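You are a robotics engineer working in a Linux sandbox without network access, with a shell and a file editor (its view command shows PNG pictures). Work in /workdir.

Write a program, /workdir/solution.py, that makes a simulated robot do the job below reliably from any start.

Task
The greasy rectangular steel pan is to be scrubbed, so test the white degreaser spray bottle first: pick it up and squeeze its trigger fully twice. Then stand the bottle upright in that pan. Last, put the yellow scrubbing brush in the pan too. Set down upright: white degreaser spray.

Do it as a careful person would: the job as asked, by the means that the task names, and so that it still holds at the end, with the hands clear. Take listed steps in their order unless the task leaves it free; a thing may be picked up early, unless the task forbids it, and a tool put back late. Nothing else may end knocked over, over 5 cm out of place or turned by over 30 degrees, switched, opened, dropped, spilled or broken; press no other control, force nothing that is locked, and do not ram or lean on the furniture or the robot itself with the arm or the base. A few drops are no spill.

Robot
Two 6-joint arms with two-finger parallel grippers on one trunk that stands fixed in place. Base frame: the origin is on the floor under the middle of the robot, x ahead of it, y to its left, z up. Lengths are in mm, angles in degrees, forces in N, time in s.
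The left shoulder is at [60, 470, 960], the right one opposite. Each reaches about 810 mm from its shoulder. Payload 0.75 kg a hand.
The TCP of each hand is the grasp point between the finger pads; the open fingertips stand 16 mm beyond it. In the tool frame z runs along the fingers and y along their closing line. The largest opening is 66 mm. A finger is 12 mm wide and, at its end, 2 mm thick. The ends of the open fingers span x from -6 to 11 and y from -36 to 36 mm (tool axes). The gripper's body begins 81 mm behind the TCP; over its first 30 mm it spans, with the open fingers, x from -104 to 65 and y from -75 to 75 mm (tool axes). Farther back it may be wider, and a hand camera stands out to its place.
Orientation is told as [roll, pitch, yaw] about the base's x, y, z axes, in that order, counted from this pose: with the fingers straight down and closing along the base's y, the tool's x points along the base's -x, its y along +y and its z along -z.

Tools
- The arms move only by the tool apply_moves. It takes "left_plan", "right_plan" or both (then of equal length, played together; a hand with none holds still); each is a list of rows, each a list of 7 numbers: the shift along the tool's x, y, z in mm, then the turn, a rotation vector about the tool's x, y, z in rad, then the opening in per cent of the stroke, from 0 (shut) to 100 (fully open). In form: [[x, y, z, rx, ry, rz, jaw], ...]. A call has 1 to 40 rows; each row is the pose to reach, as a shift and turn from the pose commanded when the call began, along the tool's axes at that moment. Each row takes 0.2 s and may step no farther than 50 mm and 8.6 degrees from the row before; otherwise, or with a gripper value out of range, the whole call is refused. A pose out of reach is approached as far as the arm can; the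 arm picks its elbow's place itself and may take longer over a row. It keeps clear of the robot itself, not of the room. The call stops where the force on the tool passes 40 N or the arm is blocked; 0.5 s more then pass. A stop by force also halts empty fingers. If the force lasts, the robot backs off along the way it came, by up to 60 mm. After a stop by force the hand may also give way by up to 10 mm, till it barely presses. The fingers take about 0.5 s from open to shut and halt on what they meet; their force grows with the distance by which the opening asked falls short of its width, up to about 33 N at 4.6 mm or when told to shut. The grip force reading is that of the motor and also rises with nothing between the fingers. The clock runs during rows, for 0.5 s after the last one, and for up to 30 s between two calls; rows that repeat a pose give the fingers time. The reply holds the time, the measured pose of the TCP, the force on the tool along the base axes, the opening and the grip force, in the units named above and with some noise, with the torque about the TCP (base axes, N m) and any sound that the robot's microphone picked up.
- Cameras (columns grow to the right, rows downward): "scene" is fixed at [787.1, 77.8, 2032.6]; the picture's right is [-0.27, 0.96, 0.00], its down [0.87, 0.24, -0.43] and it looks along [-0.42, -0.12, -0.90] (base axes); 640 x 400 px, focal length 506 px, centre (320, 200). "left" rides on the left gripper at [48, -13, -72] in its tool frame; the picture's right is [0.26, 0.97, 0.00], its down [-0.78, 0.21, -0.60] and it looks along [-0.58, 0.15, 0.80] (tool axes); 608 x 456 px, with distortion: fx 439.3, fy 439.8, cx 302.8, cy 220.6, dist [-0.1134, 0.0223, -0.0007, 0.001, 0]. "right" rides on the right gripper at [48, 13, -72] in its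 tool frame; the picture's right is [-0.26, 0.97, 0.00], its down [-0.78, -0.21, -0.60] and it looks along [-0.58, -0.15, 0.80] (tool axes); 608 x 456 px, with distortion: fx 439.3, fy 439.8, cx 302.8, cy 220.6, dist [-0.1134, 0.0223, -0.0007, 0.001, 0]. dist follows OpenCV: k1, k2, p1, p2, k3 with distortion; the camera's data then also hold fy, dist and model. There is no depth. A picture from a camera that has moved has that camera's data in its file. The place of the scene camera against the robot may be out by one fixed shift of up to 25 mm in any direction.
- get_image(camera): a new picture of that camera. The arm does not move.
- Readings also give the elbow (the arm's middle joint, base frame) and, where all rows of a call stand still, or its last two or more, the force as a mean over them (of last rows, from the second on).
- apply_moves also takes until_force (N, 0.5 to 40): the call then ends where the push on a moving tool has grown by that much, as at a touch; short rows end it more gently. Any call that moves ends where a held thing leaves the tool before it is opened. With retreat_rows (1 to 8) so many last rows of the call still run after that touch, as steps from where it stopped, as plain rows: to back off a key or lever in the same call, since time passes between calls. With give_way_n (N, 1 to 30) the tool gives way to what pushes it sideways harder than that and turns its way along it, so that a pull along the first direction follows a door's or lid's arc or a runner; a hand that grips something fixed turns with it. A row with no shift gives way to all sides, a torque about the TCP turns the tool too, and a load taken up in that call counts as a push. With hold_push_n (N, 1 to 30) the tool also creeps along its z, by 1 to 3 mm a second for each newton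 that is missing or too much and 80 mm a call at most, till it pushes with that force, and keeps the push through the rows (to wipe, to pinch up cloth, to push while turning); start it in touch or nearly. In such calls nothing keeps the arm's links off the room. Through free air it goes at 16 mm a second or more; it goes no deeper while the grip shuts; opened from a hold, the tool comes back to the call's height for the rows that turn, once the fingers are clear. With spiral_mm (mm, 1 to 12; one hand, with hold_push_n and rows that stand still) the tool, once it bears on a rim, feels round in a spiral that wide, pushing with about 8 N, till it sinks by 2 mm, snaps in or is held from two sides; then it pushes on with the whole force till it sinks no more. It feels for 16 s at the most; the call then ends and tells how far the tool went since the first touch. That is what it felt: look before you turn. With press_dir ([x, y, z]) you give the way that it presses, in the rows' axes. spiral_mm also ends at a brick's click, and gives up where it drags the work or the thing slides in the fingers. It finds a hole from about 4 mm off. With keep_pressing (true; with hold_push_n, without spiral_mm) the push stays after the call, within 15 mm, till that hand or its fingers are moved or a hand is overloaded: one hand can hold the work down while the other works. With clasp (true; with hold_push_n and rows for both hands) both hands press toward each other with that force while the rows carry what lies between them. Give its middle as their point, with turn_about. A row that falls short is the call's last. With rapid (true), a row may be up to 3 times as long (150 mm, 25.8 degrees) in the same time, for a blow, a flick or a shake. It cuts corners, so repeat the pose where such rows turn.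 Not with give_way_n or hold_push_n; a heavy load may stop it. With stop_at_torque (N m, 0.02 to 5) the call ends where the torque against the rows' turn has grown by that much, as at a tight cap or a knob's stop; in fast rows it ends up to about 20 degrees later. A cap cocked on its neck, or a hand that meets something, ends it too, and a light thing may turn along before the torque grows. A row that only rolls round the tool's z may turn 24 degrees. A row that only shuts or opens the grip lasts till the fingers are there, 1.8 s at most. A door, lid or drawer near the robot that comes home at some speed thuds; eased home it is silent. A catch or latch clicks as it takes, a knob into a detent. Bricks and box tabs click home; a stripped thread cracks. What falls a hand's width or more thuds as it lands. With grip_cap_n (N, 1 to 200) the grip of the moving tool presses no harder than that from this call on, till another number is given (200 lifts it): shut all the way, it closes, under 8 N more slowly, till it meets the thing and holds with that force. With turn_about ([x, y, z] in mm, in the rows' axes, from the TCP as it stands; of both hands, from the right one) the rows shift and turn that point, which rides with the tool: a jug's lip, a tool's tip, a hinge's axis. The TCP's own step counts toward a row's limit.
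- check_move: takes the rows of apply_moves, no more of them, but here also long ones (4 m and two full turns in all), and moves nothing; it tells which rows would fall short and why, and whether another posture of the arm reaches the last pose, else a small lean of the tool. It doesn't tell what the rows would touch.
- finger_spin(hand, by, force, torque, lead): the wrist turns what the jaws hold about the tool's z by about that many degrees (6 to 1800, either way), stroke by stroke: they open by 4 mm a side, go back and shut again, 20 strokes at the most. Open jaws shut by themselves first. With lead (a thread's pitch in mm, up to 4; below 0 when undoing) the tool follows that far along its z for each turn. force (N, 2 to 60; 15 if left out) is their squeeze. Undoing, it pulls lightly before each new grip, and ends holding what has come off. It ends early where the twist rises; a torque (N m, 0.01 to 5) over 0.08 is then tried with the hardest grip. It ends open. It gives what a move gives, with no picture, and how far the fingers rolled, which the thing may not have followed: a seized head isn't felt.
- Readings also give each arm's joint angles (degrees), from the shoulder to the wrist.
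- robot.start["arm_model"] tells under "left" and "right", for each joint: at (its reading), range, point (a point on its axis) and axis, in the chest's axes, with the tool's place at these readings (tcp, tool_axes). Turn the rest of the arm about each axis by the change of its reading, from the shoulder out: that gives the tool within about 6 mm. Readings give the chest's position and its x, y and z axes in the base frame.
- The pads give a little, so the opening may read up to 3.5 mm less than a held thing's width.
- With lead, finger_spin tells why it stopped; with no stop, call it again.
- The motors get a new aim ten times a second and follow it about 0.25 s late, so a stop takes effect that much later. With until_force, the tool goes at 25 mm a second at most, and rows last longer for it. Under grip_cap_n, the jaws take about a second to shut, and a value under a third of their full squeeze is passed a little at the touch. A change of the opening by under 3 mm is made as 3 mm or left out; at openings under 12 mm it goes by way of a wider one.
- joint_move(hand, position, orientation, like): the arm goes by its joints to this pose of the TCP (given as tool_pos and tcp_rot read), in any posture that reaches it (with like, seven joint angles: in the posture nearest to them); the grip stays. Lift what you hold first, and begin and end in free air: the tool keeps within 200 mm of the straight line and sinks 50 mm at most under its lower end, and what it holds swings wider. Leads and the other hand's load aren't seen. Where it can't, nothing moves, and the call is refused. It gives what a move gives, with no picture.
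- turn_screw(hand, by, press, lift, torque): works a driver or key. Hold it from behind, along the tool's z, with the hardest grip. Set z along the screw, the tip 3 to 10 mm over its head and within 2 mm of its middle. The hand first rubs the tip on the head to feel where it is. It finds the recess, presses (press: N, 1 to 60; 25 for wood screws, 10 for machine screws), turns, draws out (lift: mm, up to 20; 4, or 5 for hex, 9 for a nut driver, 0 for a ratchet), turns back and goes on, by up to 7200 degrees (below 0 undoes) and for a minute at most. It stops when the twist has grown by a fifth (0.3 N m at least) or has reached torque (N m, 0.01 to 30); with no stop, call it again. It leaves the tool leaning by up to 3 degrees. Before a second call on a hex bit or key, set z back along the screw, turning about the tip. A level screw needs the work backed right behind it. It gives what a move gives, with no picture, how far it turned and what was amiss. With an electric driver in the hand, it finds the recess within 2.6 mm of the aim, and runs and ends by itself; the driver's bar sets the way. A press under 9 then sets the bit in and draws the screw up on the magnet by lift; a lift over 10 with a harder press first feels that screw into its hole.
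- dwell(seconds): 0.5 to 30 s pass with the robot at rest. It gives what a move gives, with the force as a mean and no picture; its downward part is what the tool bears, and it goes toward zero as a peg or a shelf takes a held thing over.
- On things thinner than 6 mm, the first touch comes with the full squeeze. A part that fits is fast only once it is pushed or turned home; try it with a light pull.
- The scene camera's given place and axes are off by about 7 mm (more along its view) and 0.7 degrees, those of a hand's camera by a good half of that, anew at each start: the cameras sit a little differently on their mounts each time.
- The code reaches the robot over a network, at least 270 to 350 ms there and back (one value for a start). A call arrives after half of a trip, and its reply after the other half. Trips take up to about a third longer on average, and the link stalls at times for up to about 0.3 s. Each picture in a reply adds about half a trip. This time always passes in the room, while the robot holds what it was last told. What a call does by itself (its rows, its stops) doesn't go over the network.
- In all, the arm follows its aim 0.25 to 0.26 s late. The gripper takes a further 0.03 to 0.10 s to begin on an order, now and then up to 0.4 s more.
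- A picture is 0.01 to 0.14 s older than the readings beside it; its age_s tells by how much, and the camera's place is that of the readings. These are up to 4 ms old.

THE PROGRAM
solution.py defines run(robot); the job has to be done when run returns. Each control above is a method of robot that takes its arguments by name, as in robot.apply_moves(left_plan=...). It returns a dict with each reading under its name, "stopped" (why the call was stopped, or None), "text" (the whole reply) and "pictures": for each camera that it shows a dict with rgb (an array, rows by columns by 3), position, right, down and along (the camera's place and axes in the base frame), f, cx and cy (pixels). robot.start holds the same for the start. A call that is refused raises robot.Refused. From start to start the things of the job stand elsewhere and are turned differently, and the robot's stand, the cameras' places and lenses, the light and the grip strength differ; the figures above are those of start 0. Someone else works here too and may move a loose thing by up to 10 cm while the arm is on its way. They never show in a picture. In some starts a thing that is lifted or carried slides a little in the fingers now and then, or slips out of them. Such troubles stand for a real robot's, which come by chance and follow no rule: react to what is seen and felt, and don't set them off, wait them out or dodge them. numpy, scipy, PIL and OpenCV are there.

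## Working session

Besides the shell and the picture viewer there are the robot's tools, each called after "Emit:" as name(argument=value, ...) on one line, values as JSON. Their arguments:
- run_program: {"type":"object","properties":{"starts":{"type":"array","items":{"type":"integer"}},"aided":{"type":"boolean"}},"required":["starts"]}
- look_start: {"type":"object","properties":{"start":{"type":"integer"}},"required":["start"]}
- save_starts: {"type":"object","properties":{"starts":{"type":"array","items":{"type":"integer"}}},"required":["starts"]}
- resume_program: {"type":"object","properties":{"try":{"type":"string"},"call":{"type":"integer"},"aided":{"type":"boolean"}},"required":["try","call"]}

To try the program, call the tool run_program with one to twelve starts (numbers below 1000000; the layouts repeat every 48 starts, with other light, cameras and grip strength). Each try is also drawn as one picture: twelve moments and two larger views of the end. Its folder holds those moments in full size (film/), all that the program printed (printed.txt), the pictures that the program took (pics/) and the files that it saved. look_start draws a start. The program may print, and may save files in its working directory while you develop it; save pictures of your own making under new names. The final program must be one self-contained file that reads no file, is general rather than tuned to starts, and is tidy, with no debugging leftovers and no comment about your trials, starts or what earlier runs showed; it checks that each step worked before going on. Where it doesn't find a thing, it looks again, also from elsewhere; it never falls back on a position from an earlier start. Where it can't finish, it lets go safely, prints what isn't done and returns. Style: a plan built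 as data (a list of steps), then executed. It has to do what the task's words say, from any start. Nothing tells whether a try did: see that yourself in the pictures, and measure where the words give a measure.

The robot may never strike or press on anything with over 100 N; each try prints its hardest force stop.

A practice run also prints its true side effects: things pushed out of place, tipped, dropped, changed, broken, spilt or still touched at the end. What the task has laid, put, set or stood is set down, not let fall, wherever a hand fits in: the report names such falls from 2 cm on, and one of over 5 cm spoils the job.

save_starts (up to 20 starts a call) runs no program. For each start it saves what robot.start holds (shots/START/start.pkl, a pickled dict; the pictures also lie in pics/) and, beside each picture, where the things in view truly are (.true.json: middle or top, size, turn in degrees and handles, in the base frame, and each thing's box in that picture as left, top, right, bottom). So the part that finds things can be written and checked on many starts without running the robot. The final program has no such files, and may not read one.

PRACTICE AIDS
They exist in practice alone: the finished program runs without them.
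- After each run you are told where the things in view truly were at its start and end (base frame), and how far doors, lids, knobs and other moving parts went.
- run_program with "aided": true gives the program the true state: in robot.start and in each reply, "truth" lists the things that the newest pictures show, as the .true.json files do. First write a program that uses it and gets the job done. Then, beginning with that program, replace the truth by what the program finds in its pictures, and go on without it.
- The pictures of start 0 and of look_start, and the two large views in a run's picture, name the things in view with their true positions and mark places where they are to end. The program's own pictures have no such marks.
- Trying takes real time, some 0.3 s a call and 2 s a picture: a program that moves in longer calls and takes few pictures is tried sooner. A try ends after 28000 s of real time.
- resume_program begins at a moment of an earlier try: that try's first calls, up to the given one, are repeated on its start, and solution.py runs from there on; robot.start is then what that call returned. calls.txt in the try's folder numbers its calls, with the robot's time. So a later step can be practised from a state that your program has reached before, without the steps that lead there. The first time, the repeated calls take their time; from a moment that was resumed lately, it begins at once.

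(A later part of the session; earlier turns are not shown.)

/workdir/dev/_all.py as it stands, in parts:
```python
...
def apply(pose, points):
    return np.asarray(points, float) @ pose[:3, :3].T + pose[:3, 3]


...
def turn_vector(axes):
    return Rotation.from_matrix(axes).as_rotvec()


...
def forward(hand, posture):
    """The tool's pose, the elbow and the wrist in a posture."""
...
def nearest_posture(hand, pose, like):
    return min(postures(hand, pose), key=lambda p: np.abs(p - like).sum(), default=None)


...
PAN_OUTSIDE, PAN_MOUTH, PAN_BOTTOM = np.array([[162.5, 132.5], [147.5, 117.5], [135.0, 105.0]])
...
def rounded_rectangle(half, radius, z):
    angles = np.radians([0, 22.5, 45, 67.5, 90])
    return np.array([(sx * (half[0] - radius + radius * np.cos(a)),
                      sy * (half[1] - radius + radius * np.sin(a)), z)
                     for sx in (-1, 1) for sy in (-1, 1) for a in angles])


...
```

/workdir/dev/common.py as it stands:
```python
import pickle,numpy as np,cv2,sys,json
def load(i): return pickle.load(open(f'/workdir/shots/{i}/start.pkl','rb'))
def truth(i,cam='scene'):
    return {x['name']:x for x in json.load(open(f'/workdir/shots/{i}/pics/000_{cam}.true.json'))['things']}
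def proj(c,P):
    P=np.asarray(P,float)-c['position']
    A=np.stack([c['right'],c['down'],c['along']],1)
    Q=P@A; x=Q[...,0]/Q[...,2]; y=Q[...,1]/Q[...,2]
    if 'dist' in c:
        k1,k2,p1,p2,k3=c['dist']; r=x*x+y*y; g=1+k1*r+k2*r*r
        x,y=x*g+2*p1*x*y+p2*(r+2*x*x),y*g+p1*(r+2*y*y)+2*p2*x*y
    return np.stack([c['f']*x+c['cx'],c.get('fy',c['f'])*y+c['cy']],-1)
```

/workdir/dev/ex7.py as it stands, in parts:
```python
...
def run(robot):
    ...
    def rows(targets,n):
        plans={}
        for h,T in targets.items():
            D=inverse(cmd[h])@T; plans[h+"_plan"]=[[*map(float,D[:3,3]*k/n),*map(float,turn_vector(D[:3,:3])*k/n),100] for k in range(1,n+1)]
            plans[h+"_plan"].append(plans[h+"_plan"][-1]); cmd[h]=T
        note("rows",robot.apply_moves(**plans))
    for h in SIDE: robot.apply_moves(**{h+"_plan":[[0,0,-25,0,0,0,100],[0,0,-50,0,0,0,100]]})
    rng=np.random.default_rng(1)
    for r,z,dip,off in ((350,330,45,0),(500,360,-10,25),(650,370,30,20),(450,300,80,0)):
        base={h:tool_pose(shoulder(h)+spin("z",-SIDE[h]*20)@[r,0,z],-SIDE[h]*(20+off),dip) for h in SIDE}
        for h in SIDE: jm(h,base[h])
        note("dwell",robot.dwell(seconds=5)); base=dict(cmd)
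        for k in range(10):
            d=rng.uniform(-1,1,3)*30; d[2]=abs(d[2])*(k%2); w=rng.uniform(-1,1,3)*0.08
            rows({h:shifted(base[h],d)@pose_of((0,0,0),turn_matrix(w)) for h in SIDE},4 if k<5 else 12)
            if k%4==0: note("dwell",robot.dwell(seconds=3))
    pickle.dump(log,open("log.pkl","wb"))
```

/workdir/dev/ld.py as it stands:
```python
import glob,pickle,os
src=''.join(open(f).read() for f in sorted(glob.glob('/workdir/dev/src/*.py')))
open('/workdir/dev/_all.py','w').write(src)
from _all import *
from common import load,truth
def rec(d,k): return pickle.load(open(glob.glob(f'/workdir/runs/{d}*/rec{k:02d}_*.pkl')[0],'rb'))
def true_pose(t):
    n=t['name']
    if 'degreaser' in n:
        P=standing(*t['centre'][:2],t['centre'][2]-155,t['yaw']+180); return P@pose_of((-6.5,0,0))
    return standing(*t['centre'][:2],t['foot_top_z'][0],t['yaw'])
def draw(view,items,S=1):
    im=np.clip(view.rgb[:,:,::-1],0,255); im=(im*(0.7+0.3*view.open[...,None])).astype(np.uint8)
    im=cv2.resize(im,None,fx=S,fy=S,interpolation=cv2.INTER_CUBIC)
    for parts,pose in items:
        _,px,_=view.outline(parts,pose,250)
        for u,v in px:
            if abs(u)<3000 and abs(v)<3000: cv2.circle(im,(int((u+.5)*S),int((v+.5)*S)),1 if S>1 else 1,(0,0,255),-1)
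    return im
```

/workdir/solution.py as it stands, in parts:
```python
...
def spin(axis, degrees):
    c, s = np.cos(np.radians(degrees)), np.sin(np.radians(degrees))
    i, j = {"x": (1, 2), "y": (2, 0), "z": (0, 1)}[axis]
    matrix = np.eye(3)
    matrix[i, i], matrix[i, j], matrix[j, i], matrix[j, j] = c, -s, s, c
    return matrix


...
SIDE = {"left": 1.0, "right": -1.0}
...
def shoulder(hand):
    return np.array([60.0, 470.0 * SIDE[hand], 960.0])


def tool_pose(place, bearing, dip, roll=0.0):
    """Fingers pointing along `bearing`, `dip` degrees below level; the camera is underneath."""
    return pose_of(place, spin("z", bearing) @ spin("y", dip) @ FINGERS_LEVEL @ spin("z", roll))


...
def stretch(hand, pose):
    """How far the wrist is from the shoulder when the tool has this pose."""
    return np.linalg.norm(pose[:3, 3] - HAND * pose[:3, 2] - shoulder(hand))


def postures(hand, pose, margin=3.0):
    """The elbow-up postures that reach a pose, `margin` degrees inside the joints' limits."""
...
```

Emit:
run_program(starts=[40,24,7], aided=true)

```text
start 40: the program crashed; ended at 108 s after 42 calls; force stops 0; side effects: none; picture: runs/012_start40/film.png
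truly, at the start (base frame, mm): white degreaser spray middle [559.0, -227.0, 1010.0], turned 168.0 degrees; gastro pan top [373.0, 69.0, 859.0], turned -84.0 degrees; scrubbing brush middle [414.0, -245.0, 897.0], turned 51.0 degrees; steam pan middle [373.0, 69.0, 905.0], turned -84.0 degrees; baked-on ramekin middle [483.0, -650.0, 878.0], turned -90.0 degrees; stock pot lid middle [713.0, 40.0, 1069.0], turned 0.0 degrees
truly, at the end (base frame, mm): white degreaser spray middle [559.0, -227.0, 1010.0], turned 168.0 degrees; gastro pan top [373.0, 69.0, 859.0], turned -84.0 degrees; scrubbing brush middle [414.0, -245.0, 897.0], turned 51.0 degrees; steam pan middle [373.0, 69.0, 905.0], turned -84.0 degrees; funnel middle [890.0, -410.0, 1472.0], turned -90.0 degrees; lidded tub middle [890.0, -220.0, 1460.0], turned -90.0 degrees; stock pot lid middle [713.0, 40.0, 1069.0], turned 0.0 degrees; tub lid middle [890.0, -220.0, 1516.0], turned -90.0 degrees
refused left [ 25.  -14.7  64.7   0.1  89.    3.7] [  5.  -5.  91. -79. -40.  84.] it found no way there; nothing moved
ok 1
ok 2
ok 3
ok 4
refused right [ 18.2 -17.8  67.4  -2.   89.4  -1.2] [  5.  -5.  91. -79. -40.  84.] it found no way there; nothing moved
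ok 1
ok 2
ok 3
ok 4
Traceback (most recent call last):
  File "solution.py", line 195, in run
    for h in SIDE: jm(h,base[h])
                   ~~^^^^^^^^^^^
  File "solution.py", line 175, in jm
    try: jq(h,q)
         ~~^^^^^
  File "solution.py", line 182, in jq
    P=forward(h,q)[0]
      ~~~~~~~^^^^^
  File "solution.py", line 126, in forward
    waist = spin("z", sense * posture[0])
                              ~~~~~~~^^^
TypeError: 'NoneType' object is not subscriptable

start 24: the program crashed; ended at 110 s after 42 calls; force stops 0; side effects: none; picture: runs/012_start24/film.png
truly, at the start (base frame, mm): white degreaser spray middle [526.0, -249.0, 1010.0], turned 90.0 degrees; degreaser trigger middle [526.0, -282.0, 1120.0], turned to -0.0 degrees (shut 0.0, open 22.0); gastro pan top [395.0, 160.0, 859.0], turned -10.0 degrees; scrubbing brush middle [350.0, -152.0, 897.0], turned 133.0 degrees; steam pan middle [395.0, 160.0, 905.0], turned -10.0 degrees; baked-on ramekin middle [526.0, -650.0, 878.0], turned -90.0 degrees; sponge middle [700.0, 505.0, 871.0]
truly, at the end (base frame, mm): white degreaser spray middle [526.0, -249.0, 1010.0], turned 90.0 degrees; degreaser trigger middle [526.0, -282.0, 1120.0], turned to -0.0 degrees (shut 0.0, open 22.0); gastro pan top [395.0, 160.0, 859.0], turned -10.0 degrees; scrubbing brush middle [350.0, -152.0, 897.0], turned 133.0 degrees; steam pan middle [395.0, 160.0, 905.0], turned -10.0 degrees; lidded tub middle [890.0, -220.0, 1460.0], turned -90.0 degrees; stock pot lid middle [756.0, 40.0, 1069.0], turned 0.0 degrees; tub lid middle [890.0, -220.0, 1516.0], turned -90.0 degrees; dish soap pump middle [881.0, -250.0, 1074.0], slid to -0.0 (shut 0.0, open 20.0)
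truly, parts that move: degreaser trigger turns from 0 (shut) to 22 (open) degrees: -0 at the start, -0 to -0 on the way, -0 at the end; dish soap pump slides from 0 (shut) to 20 (open) mm: -0 at the start, -0 to -0 on the way, -0 at the end
refused left [ 24.7 -14.6  64.7   0.2  89.    3.6] [  5.  -5.  91. -79. -40.  84.] it found no way there; nothing moved
ok 1
ok 2
ok 3
ok 4
refused right [ 18.  -17.8  67.3  -1.9  89.4  -1.6] [  5.  -5.  91. -79. -40.  84.] it found no way there; nothing moved
ok 1
ok 2
ok 3
ok 4
Traceback (most recent call last):
  File "solution.py", line 195, in run
    for h in SIDE: jm(h,base[h])
                   ~~^^^^^^^^^^^
  File "solution.py", line 175, in jm
    try: jq(h,q)
         ~~^^^^^
  File "solution.py", line 182, in jq
    P=forward(h,q)[0]
      ~~~~~~~^^^^^
  File "solution.py", line 126, in forward
    waist = spin("z", sense * posture[0])
                              ~~~~~~~^^^
TypeError: 'NoneType' object is not subscriptable

start 7: the program crashed; ended at 109 s after 42 calls; force stops 0; side effects: none; picture: runs/012_start7/film.png
truly, at the start (base frame, mm): white degreaser spray middle [561.0, -135.0, 1010.0], turned -23.0 degrees; degreaser trigger middle [530.0, -121.0, 1120.0], turned to -0.0 degrees (shut 0.0, open 22.0); gastro pan top [371.0, 182.0, 859.0], turned 87.0 degrees; scrubbing brush middle [337.0, -120.0, 897.0], turned 110.0 degrees; steam pan middle [371.0, 182.0, 905.0], turned 87.0 degrees; baked-on ramekin middle [580.0, -515.0, 878.0], turned -90.0 degrees
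truly, at the end (base frame, mm): white degreaser spray middle [561.0, -135.0, 1010.0], turned -23.0 degrees; degreaser trigger middle [530.0, -121.0, 1120.0], turned to -0.0 degrees (shut 0.0, open 22.0); gastro pan top [371.0, 182.0, 859.0], turned 87.0 degrees; scrubbing brush middle [337.0, -120.0, 897.0], turned 110.0 degrees; steam pan middle [371.0, 182.0, 905.0], turned 87.0 degrees; stock pot lid middle [810.0, 175.0, 1069.0], turned 0.0 degrees; box of nitrile gloves middle [890.0, -420.0, 1443.0], turned -90.0 degrees; funnel middle [890.0, -210.0, 1472.0], turned -90.0 degrees; sanitiser pump middle [881.0, -210.0, 1074.0], slid to -0.0 (shut 0.0, open 20.0)
truly, parts that move: degreaser trigger turns from 0 (shut) to 22 (open) degrees: -0 at the start, -0 to -0 on the way, -0 at the end; sanitiser pump slides from 0 (shut) to 20 (open) mm: -0 at the start, -0 to -0 on the way, -0 at the end
refused left [ 25.2 -15.1  65.4  -0.4  88.5   3.9] [  5.  -5.  91. -79. -40.  84.] it found no way there; nothing moved
ok 1
ok 2
ok 3
ok 4
refused right [ 18.5 -17.6  66.9  -2.4  89.7  -1.3] [  5.  -5.  91. -79. -40.  84.] it found no way there; nothing moved
ok 1
ok 2
ok 3
ok 4
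Traceback (most recent call last):
  File "solution.py", line 195, in run
    for h in SIDE: jm(h,base[h])
                   ~~^^^^^^^^^^^
  File "solution.py", line 175, in jm
    try: jq(h,q)
         ~~^^^^^
  File "solution.py", line 182, in jq
    P=forward(h,q)[0]
      ~~~~~~~^^^^^
  File "solution.py", line 126, in forward
    waist = spin("z", sense * posture[0])
                              ~~~~~~~^^^
TypeError: 'NoneType' object is not subscriptable
```

```bash
cd /workdir/dev; sed -i 's/(650,370,30,20),(450,300,80,0)/(620,300,20,20),(400,260,80,0)/' ex7.py; python - <<'EOF'
from ld import *
np.set_printoptions(suppress=True,precision=0,linewidth=200)
for r,z,dip,off in ((620,300,20,20),(400,260,80,0)):
    for h in ["right"]:
        P=tool_pose(shoulder(h)+spin("z",-SIDE[h]*20)@[r,0,z],-SIDE[h]*(20+off),dip); print(h,postures(h,P),P[:3,3],stretch(h,P))
EOF
sed -i 's/rng.uniform(-1,1,3)\*30; d\[2\]=abs(d\[2\])\*(k%2)/rng.uniform(-1,1,3)*22; d[2]=abs(d[2])*(k%2)/' ex7.py; cat src/[a-b]*.py ex7.py > ../solution.py
```

```text
right [array([ 12.,  23.,  45.,  35.,  51., -34.]), array([  12.,   23.,   45., -145.,  -51.,  146.])] [ 643. -258. 1260.] 580.0456070451073
right [array([ 20.,  12.,  41.,  -0., 116.,   0.])] [ 436. -333. 1220.] 585.009656233605
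```

Emit:
run_program(starts=[40,24], aided=true)

```text
start 40: the program ran to its end; ended at 205 s after 74 calls; force stops 0; side effects: none; picture: runs/013_start40/film.png
truly, at the start (base frame, mm): white degreaser spray middle [559.0, -227.0, 1010.0], turned 168.0 degrees; gastro pan top [373.0, 69.0, 859.0], turned -84.0 degrees; scrubbing brush middle [414.0, -245.0, 897.0], turned 51.0 degrees; steam pan middle [373.0, 69.0, 905.0], turned -84.0 degrees; baked-on ramekin middle [483.0, -650.0, 878.0], turned -90.0 degrees; stock pot lid middle [713.0, 40.0, 1069.0], turned 0.0 degrees
truly, at the end (base frame, mm): white degreaser spray middle [559.0, -227.0, 1010.0], turned 168.0 degrees; degreaser trigger middle [592.0, -234.0, 1120.0], turned to -0.0 degrees (shut 0.0, open 22.0); gastro pan top [373.0, 69.0, 859.0], turned -84.0 degrees; scrubbing brush middle [414.0, -245.0, 897.0], turned 51.0 degrees; steam pan middle [373.0, 69.0, 905.0], turned -84.0 degrees; steel scourer middle [643.0, -450.0, 872.0], turned -90.0 degrees; carrot end middle [588.0, -125.0, 863.0], turned -10.0 degrees; carrot end middle [653.0, -180.0, 863.0], turned -50.0 degrees; carrot end middle [628.0, -140.0, 863.0], turned -90.0 degrees; stock pot lid middle [713.0, 40.0, 1069.0], turned 0.0 degrees
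truly, parts that move: degreaser trigger turns from 0 (shut) to 22 (open) degrees: -0 at the start, -0 to -0 on the way, -0 at the end
refused left [ 22.9 -15.   66.1   1.4  87.8   2.2] [  5.  -5.  91. -79. -40.  84.] it found no way there; nothing moved
ok 1
ok 2
ok 3
ok 4
refused right [ 19.5 -17.4  68.3  -2.9  88.   -0.5] [  5.  -5.  91. -79. -40.  84.] it found no way there; nothing moved
ok 1
ok 2
ok 3
ok 4

start 24: the program ran to its end; ended at 209 s after 74 calls; force stops 0; side effects: none; picture: runs/013_start24/film.png
truly, at the start (base frame, mm): white degreaser spray middle [526.0, -249.0, 1010.0], turned 90.0 degrees; degreaser trigger middle [526.0, -282.0, 1120.0], turned to -0.0 degrees (shut 0.0, open 22.0); gastro pan top [395.0, 160.0, 859.0], turned -10.0 degrees; scrubbing brush middle [350.0, -152.0, 897.0], turned 133.0 degrees; steam pan middle [395.0, 160.0, 905.0], turned -10.0 degrees; baked-on ramekin middle [526.0, -650.0, 878.0], turned -90.0 degrees; sponge middle [700.0, 505.0, 871.0]
truly, at the end (base frame, mm): white degreaser spray middle [526.0, -249.0, 1010.0], turned 90.0 degrees; degreaser trigger middle [526.0, -282.0, 1120.0], turned to -0.0 degrees (shut 0.0, open 22.0); gastro pan top [395.0, 160.0, 859.0], turned -10.0 degrees; scrubbing brush middle [350.0, -152.0, 897.0], turned 133.0 degrees; steam pan middle [395.0, 160.0, 905.0], turned -10.0 degrees; steel scourer middle [686.0, -450.0, 872.0], turned -90.0 degrees; carrot end middle [631.0, -125.0, 863.0], turned -10.0 degrees
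truly, parts that move: degreaser trigger turns from 0 (shut) to 22 (open) degrees: -0 at the start, -0 to -0 on the way, -0 at the end; dish soap pump slides from 0 (shut) to 20 (open) mm: -0 at the start, -0 to -0 on the way, -0 at the end
refused left [ 22.4 -15.1  66.5   2.   87.8   1.7] [  5.  -5.  91. -79. -40.  84.] it found no way there; nothing moved
ok 1
ok 2
ok 3
ok 4
refused right [ 19.5 -17.2  68.1  -3.   88.4  -0.4] [  5.  -5.  91. -79. -40.  84.] it found no way there; nothing moved
ok 1
ok 2
ok 3
ok 4
```

```bash
cd /workdir/dev; cat > t3.py <<'EOF'
from ld import *
import sys
np.set_printoptions(suppress=True,precision=2,linewidth=200)
def jac(h,q):
    P=forward(h,q)[0]; J=[]
    for j in range(6):
        d=np.zeros(6); d[j]=1e-3; Q=forward(h,q+d)[0]
        J.append(np.r_[(Q[:3,3]-P[:3,3])/1000,turn_vector(Q[:3,:3]@P[:3,:3].T)]/np.radians(1e-3))
    return np.array(J)
L=pickle.load(open(f'/workdir/runs/{sys.argv[1]}/log.pkl','rb')); h=sys.argv[2]; prev=None
for e in L:
    if e['h']!=h or (e['kind'].startswith('jm') and e['kind']!='jm'+h): continue
    qc=nearest_posture(h,e['cmd'],e['q']); qm=nearest_posture(h,e['P'],e['q'])
    if qc is None: print('unreach'); continue
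    if qm is None: qm=e['q']
    dq=qm-prev if prev is not None else 0*qm; prev=qm
    tau=jac(h,qm)@np.r_[e['F'],e['M']]
    print(e['kind'][:4].ljust(4),' '.join(f'{a:5.1f}|{b:5.2f}' for a,b in zip(dq,qc-qm)),' tau',' '.join(f'{x:5.2f}' for x in tau))
EOF
python t3.py 013_start40 right | sed -n '1,15p;20,62p'
```

```text
jmri   0.0| 0.27  -0.0|-1.23   0.0|-0.86   0.0|-0.12   0.0|-0.31  -0.0| 0.15  tau -0.50  3.03  3.22 -0.31  1.38  0.00
dwel   0.1| 0.13  -0.1|-1.11  -0.2|-0.69  -0.0|-0.09  -0.1|-0.20   0.0| 0.11  tau -0.44  1.50  0.33 -0.24 -0.24  0.01
rows   8.8| 0.12  -0.1|-0.56  -0.0| 0.00 -10.5|-0.33  -1.5|-0.60   7.7| 0.15  tau -0.41  0.14  0.03 -0.17  0.00 -0.03
dwel   0.0| 0.09  -0.1|-0.51   0.1|-0.07  -0.0|-0.30  -0.1|-0.48   0.0| 0.11  tau -0.56 -0.38 -0.33 -0.28 -0.02 -0.03
rows -14.6|-0.07   3.7|-0.29  -5.9|-0.39  18.8| 0.09   5.8|-0.27 -12.7|-0.14  tau  1.08  2.24  5.64  0.15  3.34 -0.00
rows   9.7|-0.04  -6.1|-1.33   9.3| 0.01 -10.8|-0.02  -8.7|-0.43   7.3| 0.00  tau -0.67 -0.67 -4.50 -0.39 -2.89 -0.01
rows  -7.0|-0.50   0.2|-0.28  -5.1|-0.31   6.5| 0.58   7.2|-0.22  -1.0|-0.10  tau  0.50  2.25  5.57  0.05  3.10 -0.01
rows   2.0| 0.07   2.9|-0.06   1.0| 0.35  -0.9|-0.26  -7.5|-0.65   1.4| 0.20  tau -0.43 -2.49 -2.89 -0.11 -0.84 -0.01
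dwel   0.1|-0.01   0.0|-0.11   0.1| 0.20  -0.1|-0.18  -0.1|-0.56   0.0| 0.19  tau -0.59 -1.61 -1.89 -0.24 -0.53 -0.00
rows  -1.1| 0.16  -0.0|-1.16  -1.7|-0.90  -3.5|-0.62   7.3| 0.17  -0.0|-0.06  tau  0.43  3.01  2.66  0.27  0.40  0.06
rows   0.2| 0.26  -2.7|-1.36   2.5| 0.32   6.1|-0.27   0.1|-0.48  -1.5| 0.06  tau  0.36 -0.74 -4.78  0.37 -3.42  0.02
rows  -1.0| 0.07   3.0|-0.05  -5.6|-0.66  -3.5|-0.08   0.8|-0.14  -1.2| 0.11  tau -0.53  0.46  2.14 -0.30  1.87 -0.04
rows  11.2| 0.16  -4.0|-1.31   8.8| 0.09 -11.0|-0.20  -6.2|-0.40  10.5| 0.26  tau  0.06 -1.27 -4.66 -0.23 -2.72 -0.02
dwel  -0.0| 0.17  -0.1|-1.24   0.1|-0.03   0.1|-0.28  -0.1|-0.33  -0.1| 0.35  tau -0.06 -0.52 -3.09 -0.19 -1.92 -0.01
rows  -8.5| 0.06   3.1| 0.25 -10.1|-0.93   5.9|-0.22  11.4| 0.14 -10.6| 0.20  tau  0.31  2.25  5.43  0.28  3.09  0.02
dwel  -0.2|-0.11   0.2|-0.22   0.2|-0.37  -0.2|-0.11  -0.6|-0.15   0.1| 0.41  tau  0.94 -1.11 -0.58  0.19 -0.27  0.05
rows  -2.9|-0.08  -1.3|-1.99   0.8| 0.13  -7.2| 0.15  -0.6|-0.03   5.0| 0.21  tau -1.04  2.67 -1.48  0.54  1.85  0.06
dwel  -0.1|-0.01  -0.1|-1.93   0.1| 0.03   0.0| 0.10  -0.2| 0.15  -0.1| 0.27  tau -0.79  2.52 -0.99  0.39  1.54  0.05
rows   6.6| 0.10  -0.5|-1.81   1.7| 0.26  13.2| 1.08   7.8| 0.17 -10.6|-0.71  tau -2.16  2.93 -1.09  0.26  1.29 -0.09
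rows  -6.2|-0.22   7.0|-0.10  -9.3|-0.73 -11.3| 0.54 -13.5|-0.43  15.1|-0.24  tau  2.74 -1.07  2.99 -1.00 -2.06  0.03
rows   3.9| 0.05  -0.1|-1.13  -0.6|-0.93  -3.6| 0.45   6.0|-0.11  -2.7|-0.57  tau -0.25  2.11  3.03 -0.73 -0.68  0.11
rows  -6.0| 0.09   0.1|-1.33   2.9| 0.09   9.2| 0.22  -7.5| 0.12  -7.8|-0.04  tau -1.30  0.83 -2.37  0.78  1.84 -0.06
dwel  -0.0| 0.11  -0.0|-1.29   0.1|-0.03  -0.0| 0.26  -0.0| 0.14   0.1|-0.11  tau -0.57  0.60 -1.44  0.44  1.17 -0.05
rows   0.4| 0.05  -0.1|-1.55   0.4|-0.22   1.0| 0.44  -0.9|-0.14   0.4|-0.28  tau -1.42  1.72 -0.70  0.20  1.56 -0.08
rows   6.4| 0.17  -7.4|-1.86   6.9| 0.04  -3.8|-0.09  12.9| 0.39   1.9| 0.38  tau -2.70  1.68 -2.79  0.71  1.69 -0.05
rows  -1.8|-0.32   6.3|-0.10  -9.8|-1.12  -2.5| 0.04  -4.6|-0.47   2.1| 0.10  tau  2.08 -0.91  2.96 -0.91 -1.60 -0.01
rows  -3.7|-0.15   1.9|-0.10   1.2|-0.14   7.1| 0.53  -7.1|-0.16  -2.3| 0.04  tau -0.14 -2.25 -2.41  0.67  0.14 -0.10
dwel  -0.0|-0.11   0.1|-0.18   0.0|-0.19  -0.0| 0.57  -0.0|-0.12   0.1|-0.06  tau  0.49 -2.35 -1.85  0.45 -0.29 -0.08
rows   0.0| 0.12  -2.4|-1.92   1.0| 0.12  -7.5| 0.29   3.5| 0.43   4.6| 0.06  tau -2.88  2.88 -1.80  0.71  2.15  0.04
jmri   9.9|-0.21  24.1|-0.06 -40.5|-1.43 119.3| 0.46  93.6| 0.63 -123.9|-0.21  tau  3.11  2.82  6.01 -0.42  4.73 -0.07
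dwel  -0.1|-0.13   0.1|-0.18  -0.3|-1.12   0.2| 0.29   0.2| 0.46  -0.1|-0.12  tau  1.71  0.79  3.24 -0.21  2.85 -0.01
rows   0.9| 0.16   2.3| 0.12  -3.2|-1.83   0.2|-0.12   0.6| 0.58  -0.4| 0.16  tau  2.67  1.84  5.34 -0.40  4.70 -0.08
dwel   0.1| 0.09   0.2|-0.03  -0.4|-1.46  -0.0|-0.11   0.1| 0.48   0.0| 0.13  tau  1.96  1.33  4.15 -0.31  3.71 -0.04
rows  -3.0|-0.18  -5.2|-2.17   9.6|-0.42   5.9| 0.30  -1.0| 0.05  -4.7| 0.11  tau -1.98 -0.17 -4.68  0.35 -4.45 -0.06
rows   3.7| 0.06  11.4|-0.40 -21.4|-0.70 -13.4|-0.09   5.2|-0.07  16.3| 0.40  tau  2.35  1.93  3.98  0.13  3.97  0.01
rows  -2.3| 0.00  -2.7|-2.49   6.2|-0.10   7.8| 0.24  -2.3|-0.31 -13.2| 0.00  tau -0.86  2.65  0.44 -0.48 -1.24 -0.06
rows   2.8| 0.27  -3.6|-2.57   8.0| 0.04  -5.4|-0.37  -4.0|-0.50   2.4| 0.74  tau -2.65 -0.57 -5.26  0.19 -4.88  0.06
dwel   0.0| 0.24  -0.1|-2.45   0.1|-0.10  -0.0|-0.34  -0.0|-0.46  -0.0| 0.76  tau -2.48 -0.09 -4.10  0.06 -3.99  0.04
rows  -2.2|-0.10   1.2|-0.34  -4.1|-0.97   3.3| 0.05  -1.0|-0.30   3.2| 0.30  tau  2.54  1.23  4.86 -0.11  4.88  0.01
rows   0.9| 0.04  -7.5|-2.11  14.6|-0.73   0.3|-0.18  -3.6| 0.25   0.2| 0.34  tau -3.14 -0.17 -5.02  0.15 -4.16  0.02
rows  -0.6|-0.19   6.9|-0.35 -13.7|-0.84   3.3| 0.21   7.4| 0.13  -0.5| 0.02  tau  3.74  1.39  5.13 -0.17  4.91 -0.07
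rows   2.2| 0.13  -1.1|-2.67   3.2| 0.17  -4.1| 0.07   0.3|-0.38  -1.7|-0.23  tau -3.27 -0.77 -5.22  0.19 -4.99  0.11
dwel   0.1| 0.06  -0.2|-2.49   0.3|-0.18   0.1| 0.01  -0.3|-0.12  -0.1|-0.11  tau -2.45  0.27 -3.86  0.14 -4.04  0.11
rows  -2.0|-0.14   5.9| 0.92 -19.7|-3.34  -4.6|-0.45  13.1| 1.46   5.8| 0.83  tau  2.73  3.12  5.14  0.16  5.41 -0.00
jmri   7.5| 0.13 -15.8|-2.00  15.5| 0.09 -27.9|-0.15  51.0| 0.51  26.8| 0.16  tau -0.12 -1.99 -5.71  0.02 -5.17 -0.08
dwel   0.1| 0.08  -0.1|-1.92  -0.0| 0.10  -0.1|-0.03   0.6|-0.08  -0.0| 0.16  tau  0.04  0.41 -2.03 -0.06 -2.65  0.01
rows   1.0| 0.09  -2.4|-1.90   4.6|-0.07  -4.2| 0.07  -6.4|-0.21  -1.9|-0.26  tau -0.19 -2.29 -6.14 -0.19 -4.69 -0.01
dwel   0.0| 0.07  -0.1|-1.80   0.1|-0.22   0.0| 0.05  -0.1|-0.16  -0.1|-0.20  tau -0.02 -1.70 -4.78 -0.11 -3.74  0.02
unreach
rows   1.5|-0.71  -3.3| 2.15   5.8|-7.62   3.2| 1.18  -1.4| 5.47   3.2| 0.57  tau -0.29 -1.97 -6.04 -0.26 -4.35 -0.02
rows  -2.9|-1.16  -0.6| 2.45   0.4|-8.65   1.2| 1.28   4.3| 6.08  -1.3| 0.31  tau  0.55  2.83  2.45  0.22  0.21  0.06
unreach
unreach
rows   6.7|-0.83   0.1| 2.57   0.2|-8.56  -4.7| 0.75  -2.8| 6.26   4.9| 0.08  tau  0.28 -1.57 -5.75 -0.02 -4.28 -0.07
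rows  -5.8|-1.11  -6.4| 1.60   8.9|-6.33   2.9| 0.97  -6.0| 4.95  -1.4| 0.01  tau  0.29 -0.97 -5.18 -0.00 -3.65  0.05
rows   2.5|-0.99   3.4| 4.52  -9.2|-9.51  -2.0| 1.01   5.7| 6.44  -5.7|-0.18  tau -0.45  0.71  2.83 -0.06  2.44 -0.03
rows  -3.0|-0.96  -1.5| 2.27   6.5|-7.38   2.5| 0.93  -2.6| 5.73   5.0| 0.56  tau  0.64 -0.78 -4.49  0.19 -3.36  0.04
dwel  -0.0|-0.93  -0.1| 2.32   0.0|-7.42  -0.0| 0.94   0.0| 5.72   0.1| 0.49  tau  0.31 -0.35 -3.52  0.04 -2.80  0.03
```

```bash
cd /workdir/dev; cat > t4.py <<'EOF'
from ld import *
np.set_printoptions(suppress=True,precision=2,linewidth=200)
def levers(h,q):
    def hs(q): P,e,w=forward(h,q); return np.array([e[2],w[2],P[2,3]])
    return np.array([(hs(q+d*1e-3)-hs(q))/np.radians(1e-3)/1000 for d in np.eye(6)])
for run in ('013_start40','013_start24'):
  L=pickle.load(open(f'/workdir/runs/{run}/log.pkl','rb'))
  for h in SIDE:
    prev=None; D=[]; bad=False
    for e in L:
        if e['h']!=h or (e['kind'].startswith('jm') and e['kind']!='jm'+h): continue
        if e['kind'].startswith('jm'): bad=False
        if stretch(h,e['cmd'])>590: bad=True
        qc=nearest_posture(h,e['cmd'],e['q']); qm=nearest_posture(h,e['P'],e['q'])
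        if qm is None: qm=e['q']
        if prev is not None and not bad and e['kind']!='dwell' and qc is not None: D.append((qm-prev,qc-qm,levers(h,qm)))
        prev=qm
    for j in range(6):
        S=[(np.sign(d[j]),o[j],l[j]) for d,o,l in D if abs(d[j])>0.6]
        g=np.array([s[2]@[0.3,0.5,0.5] for s in S]); sg=np.array([s[0] for s in S]); y=np.array([s[1] for s in S])
        A=np.c_[g,sg,sg*abs(g)] if j in(1,2,4) else np.c_[sg]
        c=np.linalg.lstsq(A,y,rcond=None)[0]; print(run[-2:],h[0],j,len(S),c,'rms',(y-A@c).std().round(2),'g',g.min().round(2),g.max().round(2))
EOF
python t4.py
```

```text
40 l 0 27 [0.11] rms 0.13 g 0.0 0.0
40 l 1 21 [2.65 0.39 1.61] rms 0.13 g -0.58 -0.25
40 l 2 27 [ 0.98  0.6  -0.57] rms 0.2 g -0.39 -0.26
40 l 3 29 [0.12] rms 0.37 g -0.02 0.07
40 l 4 26 [3.37 0.24 0.12] rms 0.2 g -0.09 0.0
40 l 5 27 [0.12] rms 0.3 g 0.0 0.0
40 r 0 26 [0.11] rms 0.16 g 0.0 0.0
40 r 1 22 [2.28 0.18 1.74] rms 0.14 g -0.6 -0.25
40 r 2 26 [ 1.34 -0.42  2.73] rms 0.28 g -0.39 -0.26
40 r 3 28 [0.25] rms 0.5 g -0.03 0.07
40 r 4 27 [2.54 0.27 0.85] rms 0.29 g -0.09 0.0
40 r 5 26 [0.26] rms 0.45 g 0.0 0.0
24 l 0 27 [0.16] rms 0.17 g 0.0 0.0
24 l 1 20 [2.6  0.47 1.11] rms 0.14 g -0.59 -0.25
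24 l 2 26 [ 1.06  0.78 -0.82] rms 0.26 g -0.39 -0.26
24 l 3 28 [0.3] rms 0.63 g -0.02 0.07
24 l 4 26 [2.91 0.26 0.59] rms 0.25 g -0.09 0.0
24 l 5 27 [0.28] rms 0.61 g 0.0 0.0
24 r 0 25 [0.21] rms 0.2 g 0.0 0.0
24 r 1 22 [2.41 0.47 0.92] rms 0.13 g -0.6 -0.26
24 r 2 26 [ 1.09  0.82 -1.05] rms 0.22 g -0.39 -0.26
24 r 3 28 [0.34] rms 0.47 g -0.03 0.07
24 r 4 25 [ 3.31  0.35 -1.35] rms 0.25 g -0.09 0.0
24 r 5 26 [0.31] rms 0.41 g 0.0 0.0
```

```bash
cd /workdir/dev; python - <<'EOF'
from ld import *
np.set_printoptions(suppress=True,precision=0,linewidth=200)
C=[];Q={'left':[],'right':[]};P={'left':[],'right':[]}; pot=[]
for i in range(48):
    S=load(i); C.append(S['pictures']['scene']['position'])
    for h in Q: Q[h].append(np.delete(S[h+'_joint angles'],2)); P[h].append(S[h+'_tool_pos'])
    T=truth(i)
    if 'stock pot' in T:
        p=true_pose(T['steam pan']); back=apply(p,rounded_rectangle(PAN_OUTSIDE,30,0))[:,0].max(); pot.append([T['stock pot']['centre'][0]-154-back,T['stock pot']['centre'][1]-p[1,3],T['stock pot']['centre'][0]-154])
C=np.array(C); print(C.min(0),C.max(0)); print(C[:12].T)
for h in Q:
    q=np.array(Q[h]); print(h,q.min(0),q.max(0),np.min(P[h],0),np.max(P[h],0)); print(np.sort(q[:,0]))
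print(np.array(pot).T)
names={}
for i in range(48):
    for n,t in truth(i).items():
        if 'centre' in t and 'size' in t: names.setdefault(n,[]).append(t['centre']+[t['foot_top_z'][1]])
for n,v in names.items(): print(n,len(v),np.min(v,0),np.max(v,0))
print([k for k in load(0)])
EOF
```

```text
[  12. -629. 1610.] [ 787.  614. 2296.]
[[ 787.  592.  138.   12.  179.  553.  481.  423.   58.  113.  324.  664.]
 [  78.  264.  276.  237. -392.  357.  340.  281.   57. -629. -385.  164.]
 [2033. 1907. 1946. 1847. 2038. 1859. 1939. 2296. 2023. 2256. 2011. 1799.]]
left [ -0. -19.  21.  -0. 105.  -0.] [ 61.  35.  91.   0. 124.  61.] [ 262.   53. 1136.] [ 398.  471. 1164.]
[-0. -0. -0. -0. -0. -0. -0. -0. -0. -0.  0.  0.  0.  0.  0.  0.  0.  0.  0.  0.  0.  0.  0.  0.  0.  0.  0.  0.  0. 36. 49. 49. 50. 60. 60. 60. 60. 60. 60. 60. 60. 61. 61. 61. 61. 61. 61. 61.]
right [-65. -23.  45.  -0. 105. -65.] [ 60.  21.  96.   0. 115.  60.] [ 174. -713. 1134.] [ 333.  -91. 1166.]
[-65. -60. -59. -58. -58. -58. -58. -57. -57. -56. -53. -53. -51. -50. -49. -47. -47. -47. -45. -44. -41.  -0.   0.  21.  24.  29.  37.  37.  37.  37.  37.  38.  49.  49.  49.  49.  49.  49.  49.
  49.  49.  49.  49.  49.  50.  50.  60.  60.]
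[]
white degreaser spray 48 [ 414. -370. 1010. 1165.] [ 681.   52. 1010. 1165.]
scrubbing brush 48 [ 282. -452.  897.  939.] [488.   0. 897. 939.]
steam pan 48 [371. -29. 905. 955.] [536. 353. 905. 955.]
baked-on ramekin 14 [ 483. -700.  878.  901.] [ 592. -350.  878.  901.]
carrot end 4 [ 592. -175.  863.  872.] [ 646. -125.  863.  872.]
stock pot lid 1 [ 713.   40. 1069. 1099.] [ 713.   40. 1069. 1099.]
['stopped', 'text', 'time_s', 'left_tool_pos', 'left_tcp_rot', 'left_wrist_force', 'left_torque', 'left_opening', 'left_grasp_force', 'left_joint angles', 'left_elbow', 'right_tool_pos', 'right_tcp_rot', 'right_wrist_force', 'right_torque', 'right_opening', 'right_grasp_force', 'right_joint angles', 'right_elbow', 'chest position', 'chest axes', 'pictures', 'arm_model']
```

```bash
cd /workdir/dev; rm -f h.png; python - <<'EOF'
from ld import *
ims=[load(i)['pictures']['scene']['rgb'][:,:,::-1] for i in (2,7,9,41)]
cv2.imwrite('h.png',cv2.resize(np.vstack([np.hstack(ims[:2]),np.hstack(ims[2:])]),None,fx=.8,fy=.8,interpolation=cv2.INTER_AREA))
EOF
```

```text
(no output)
```

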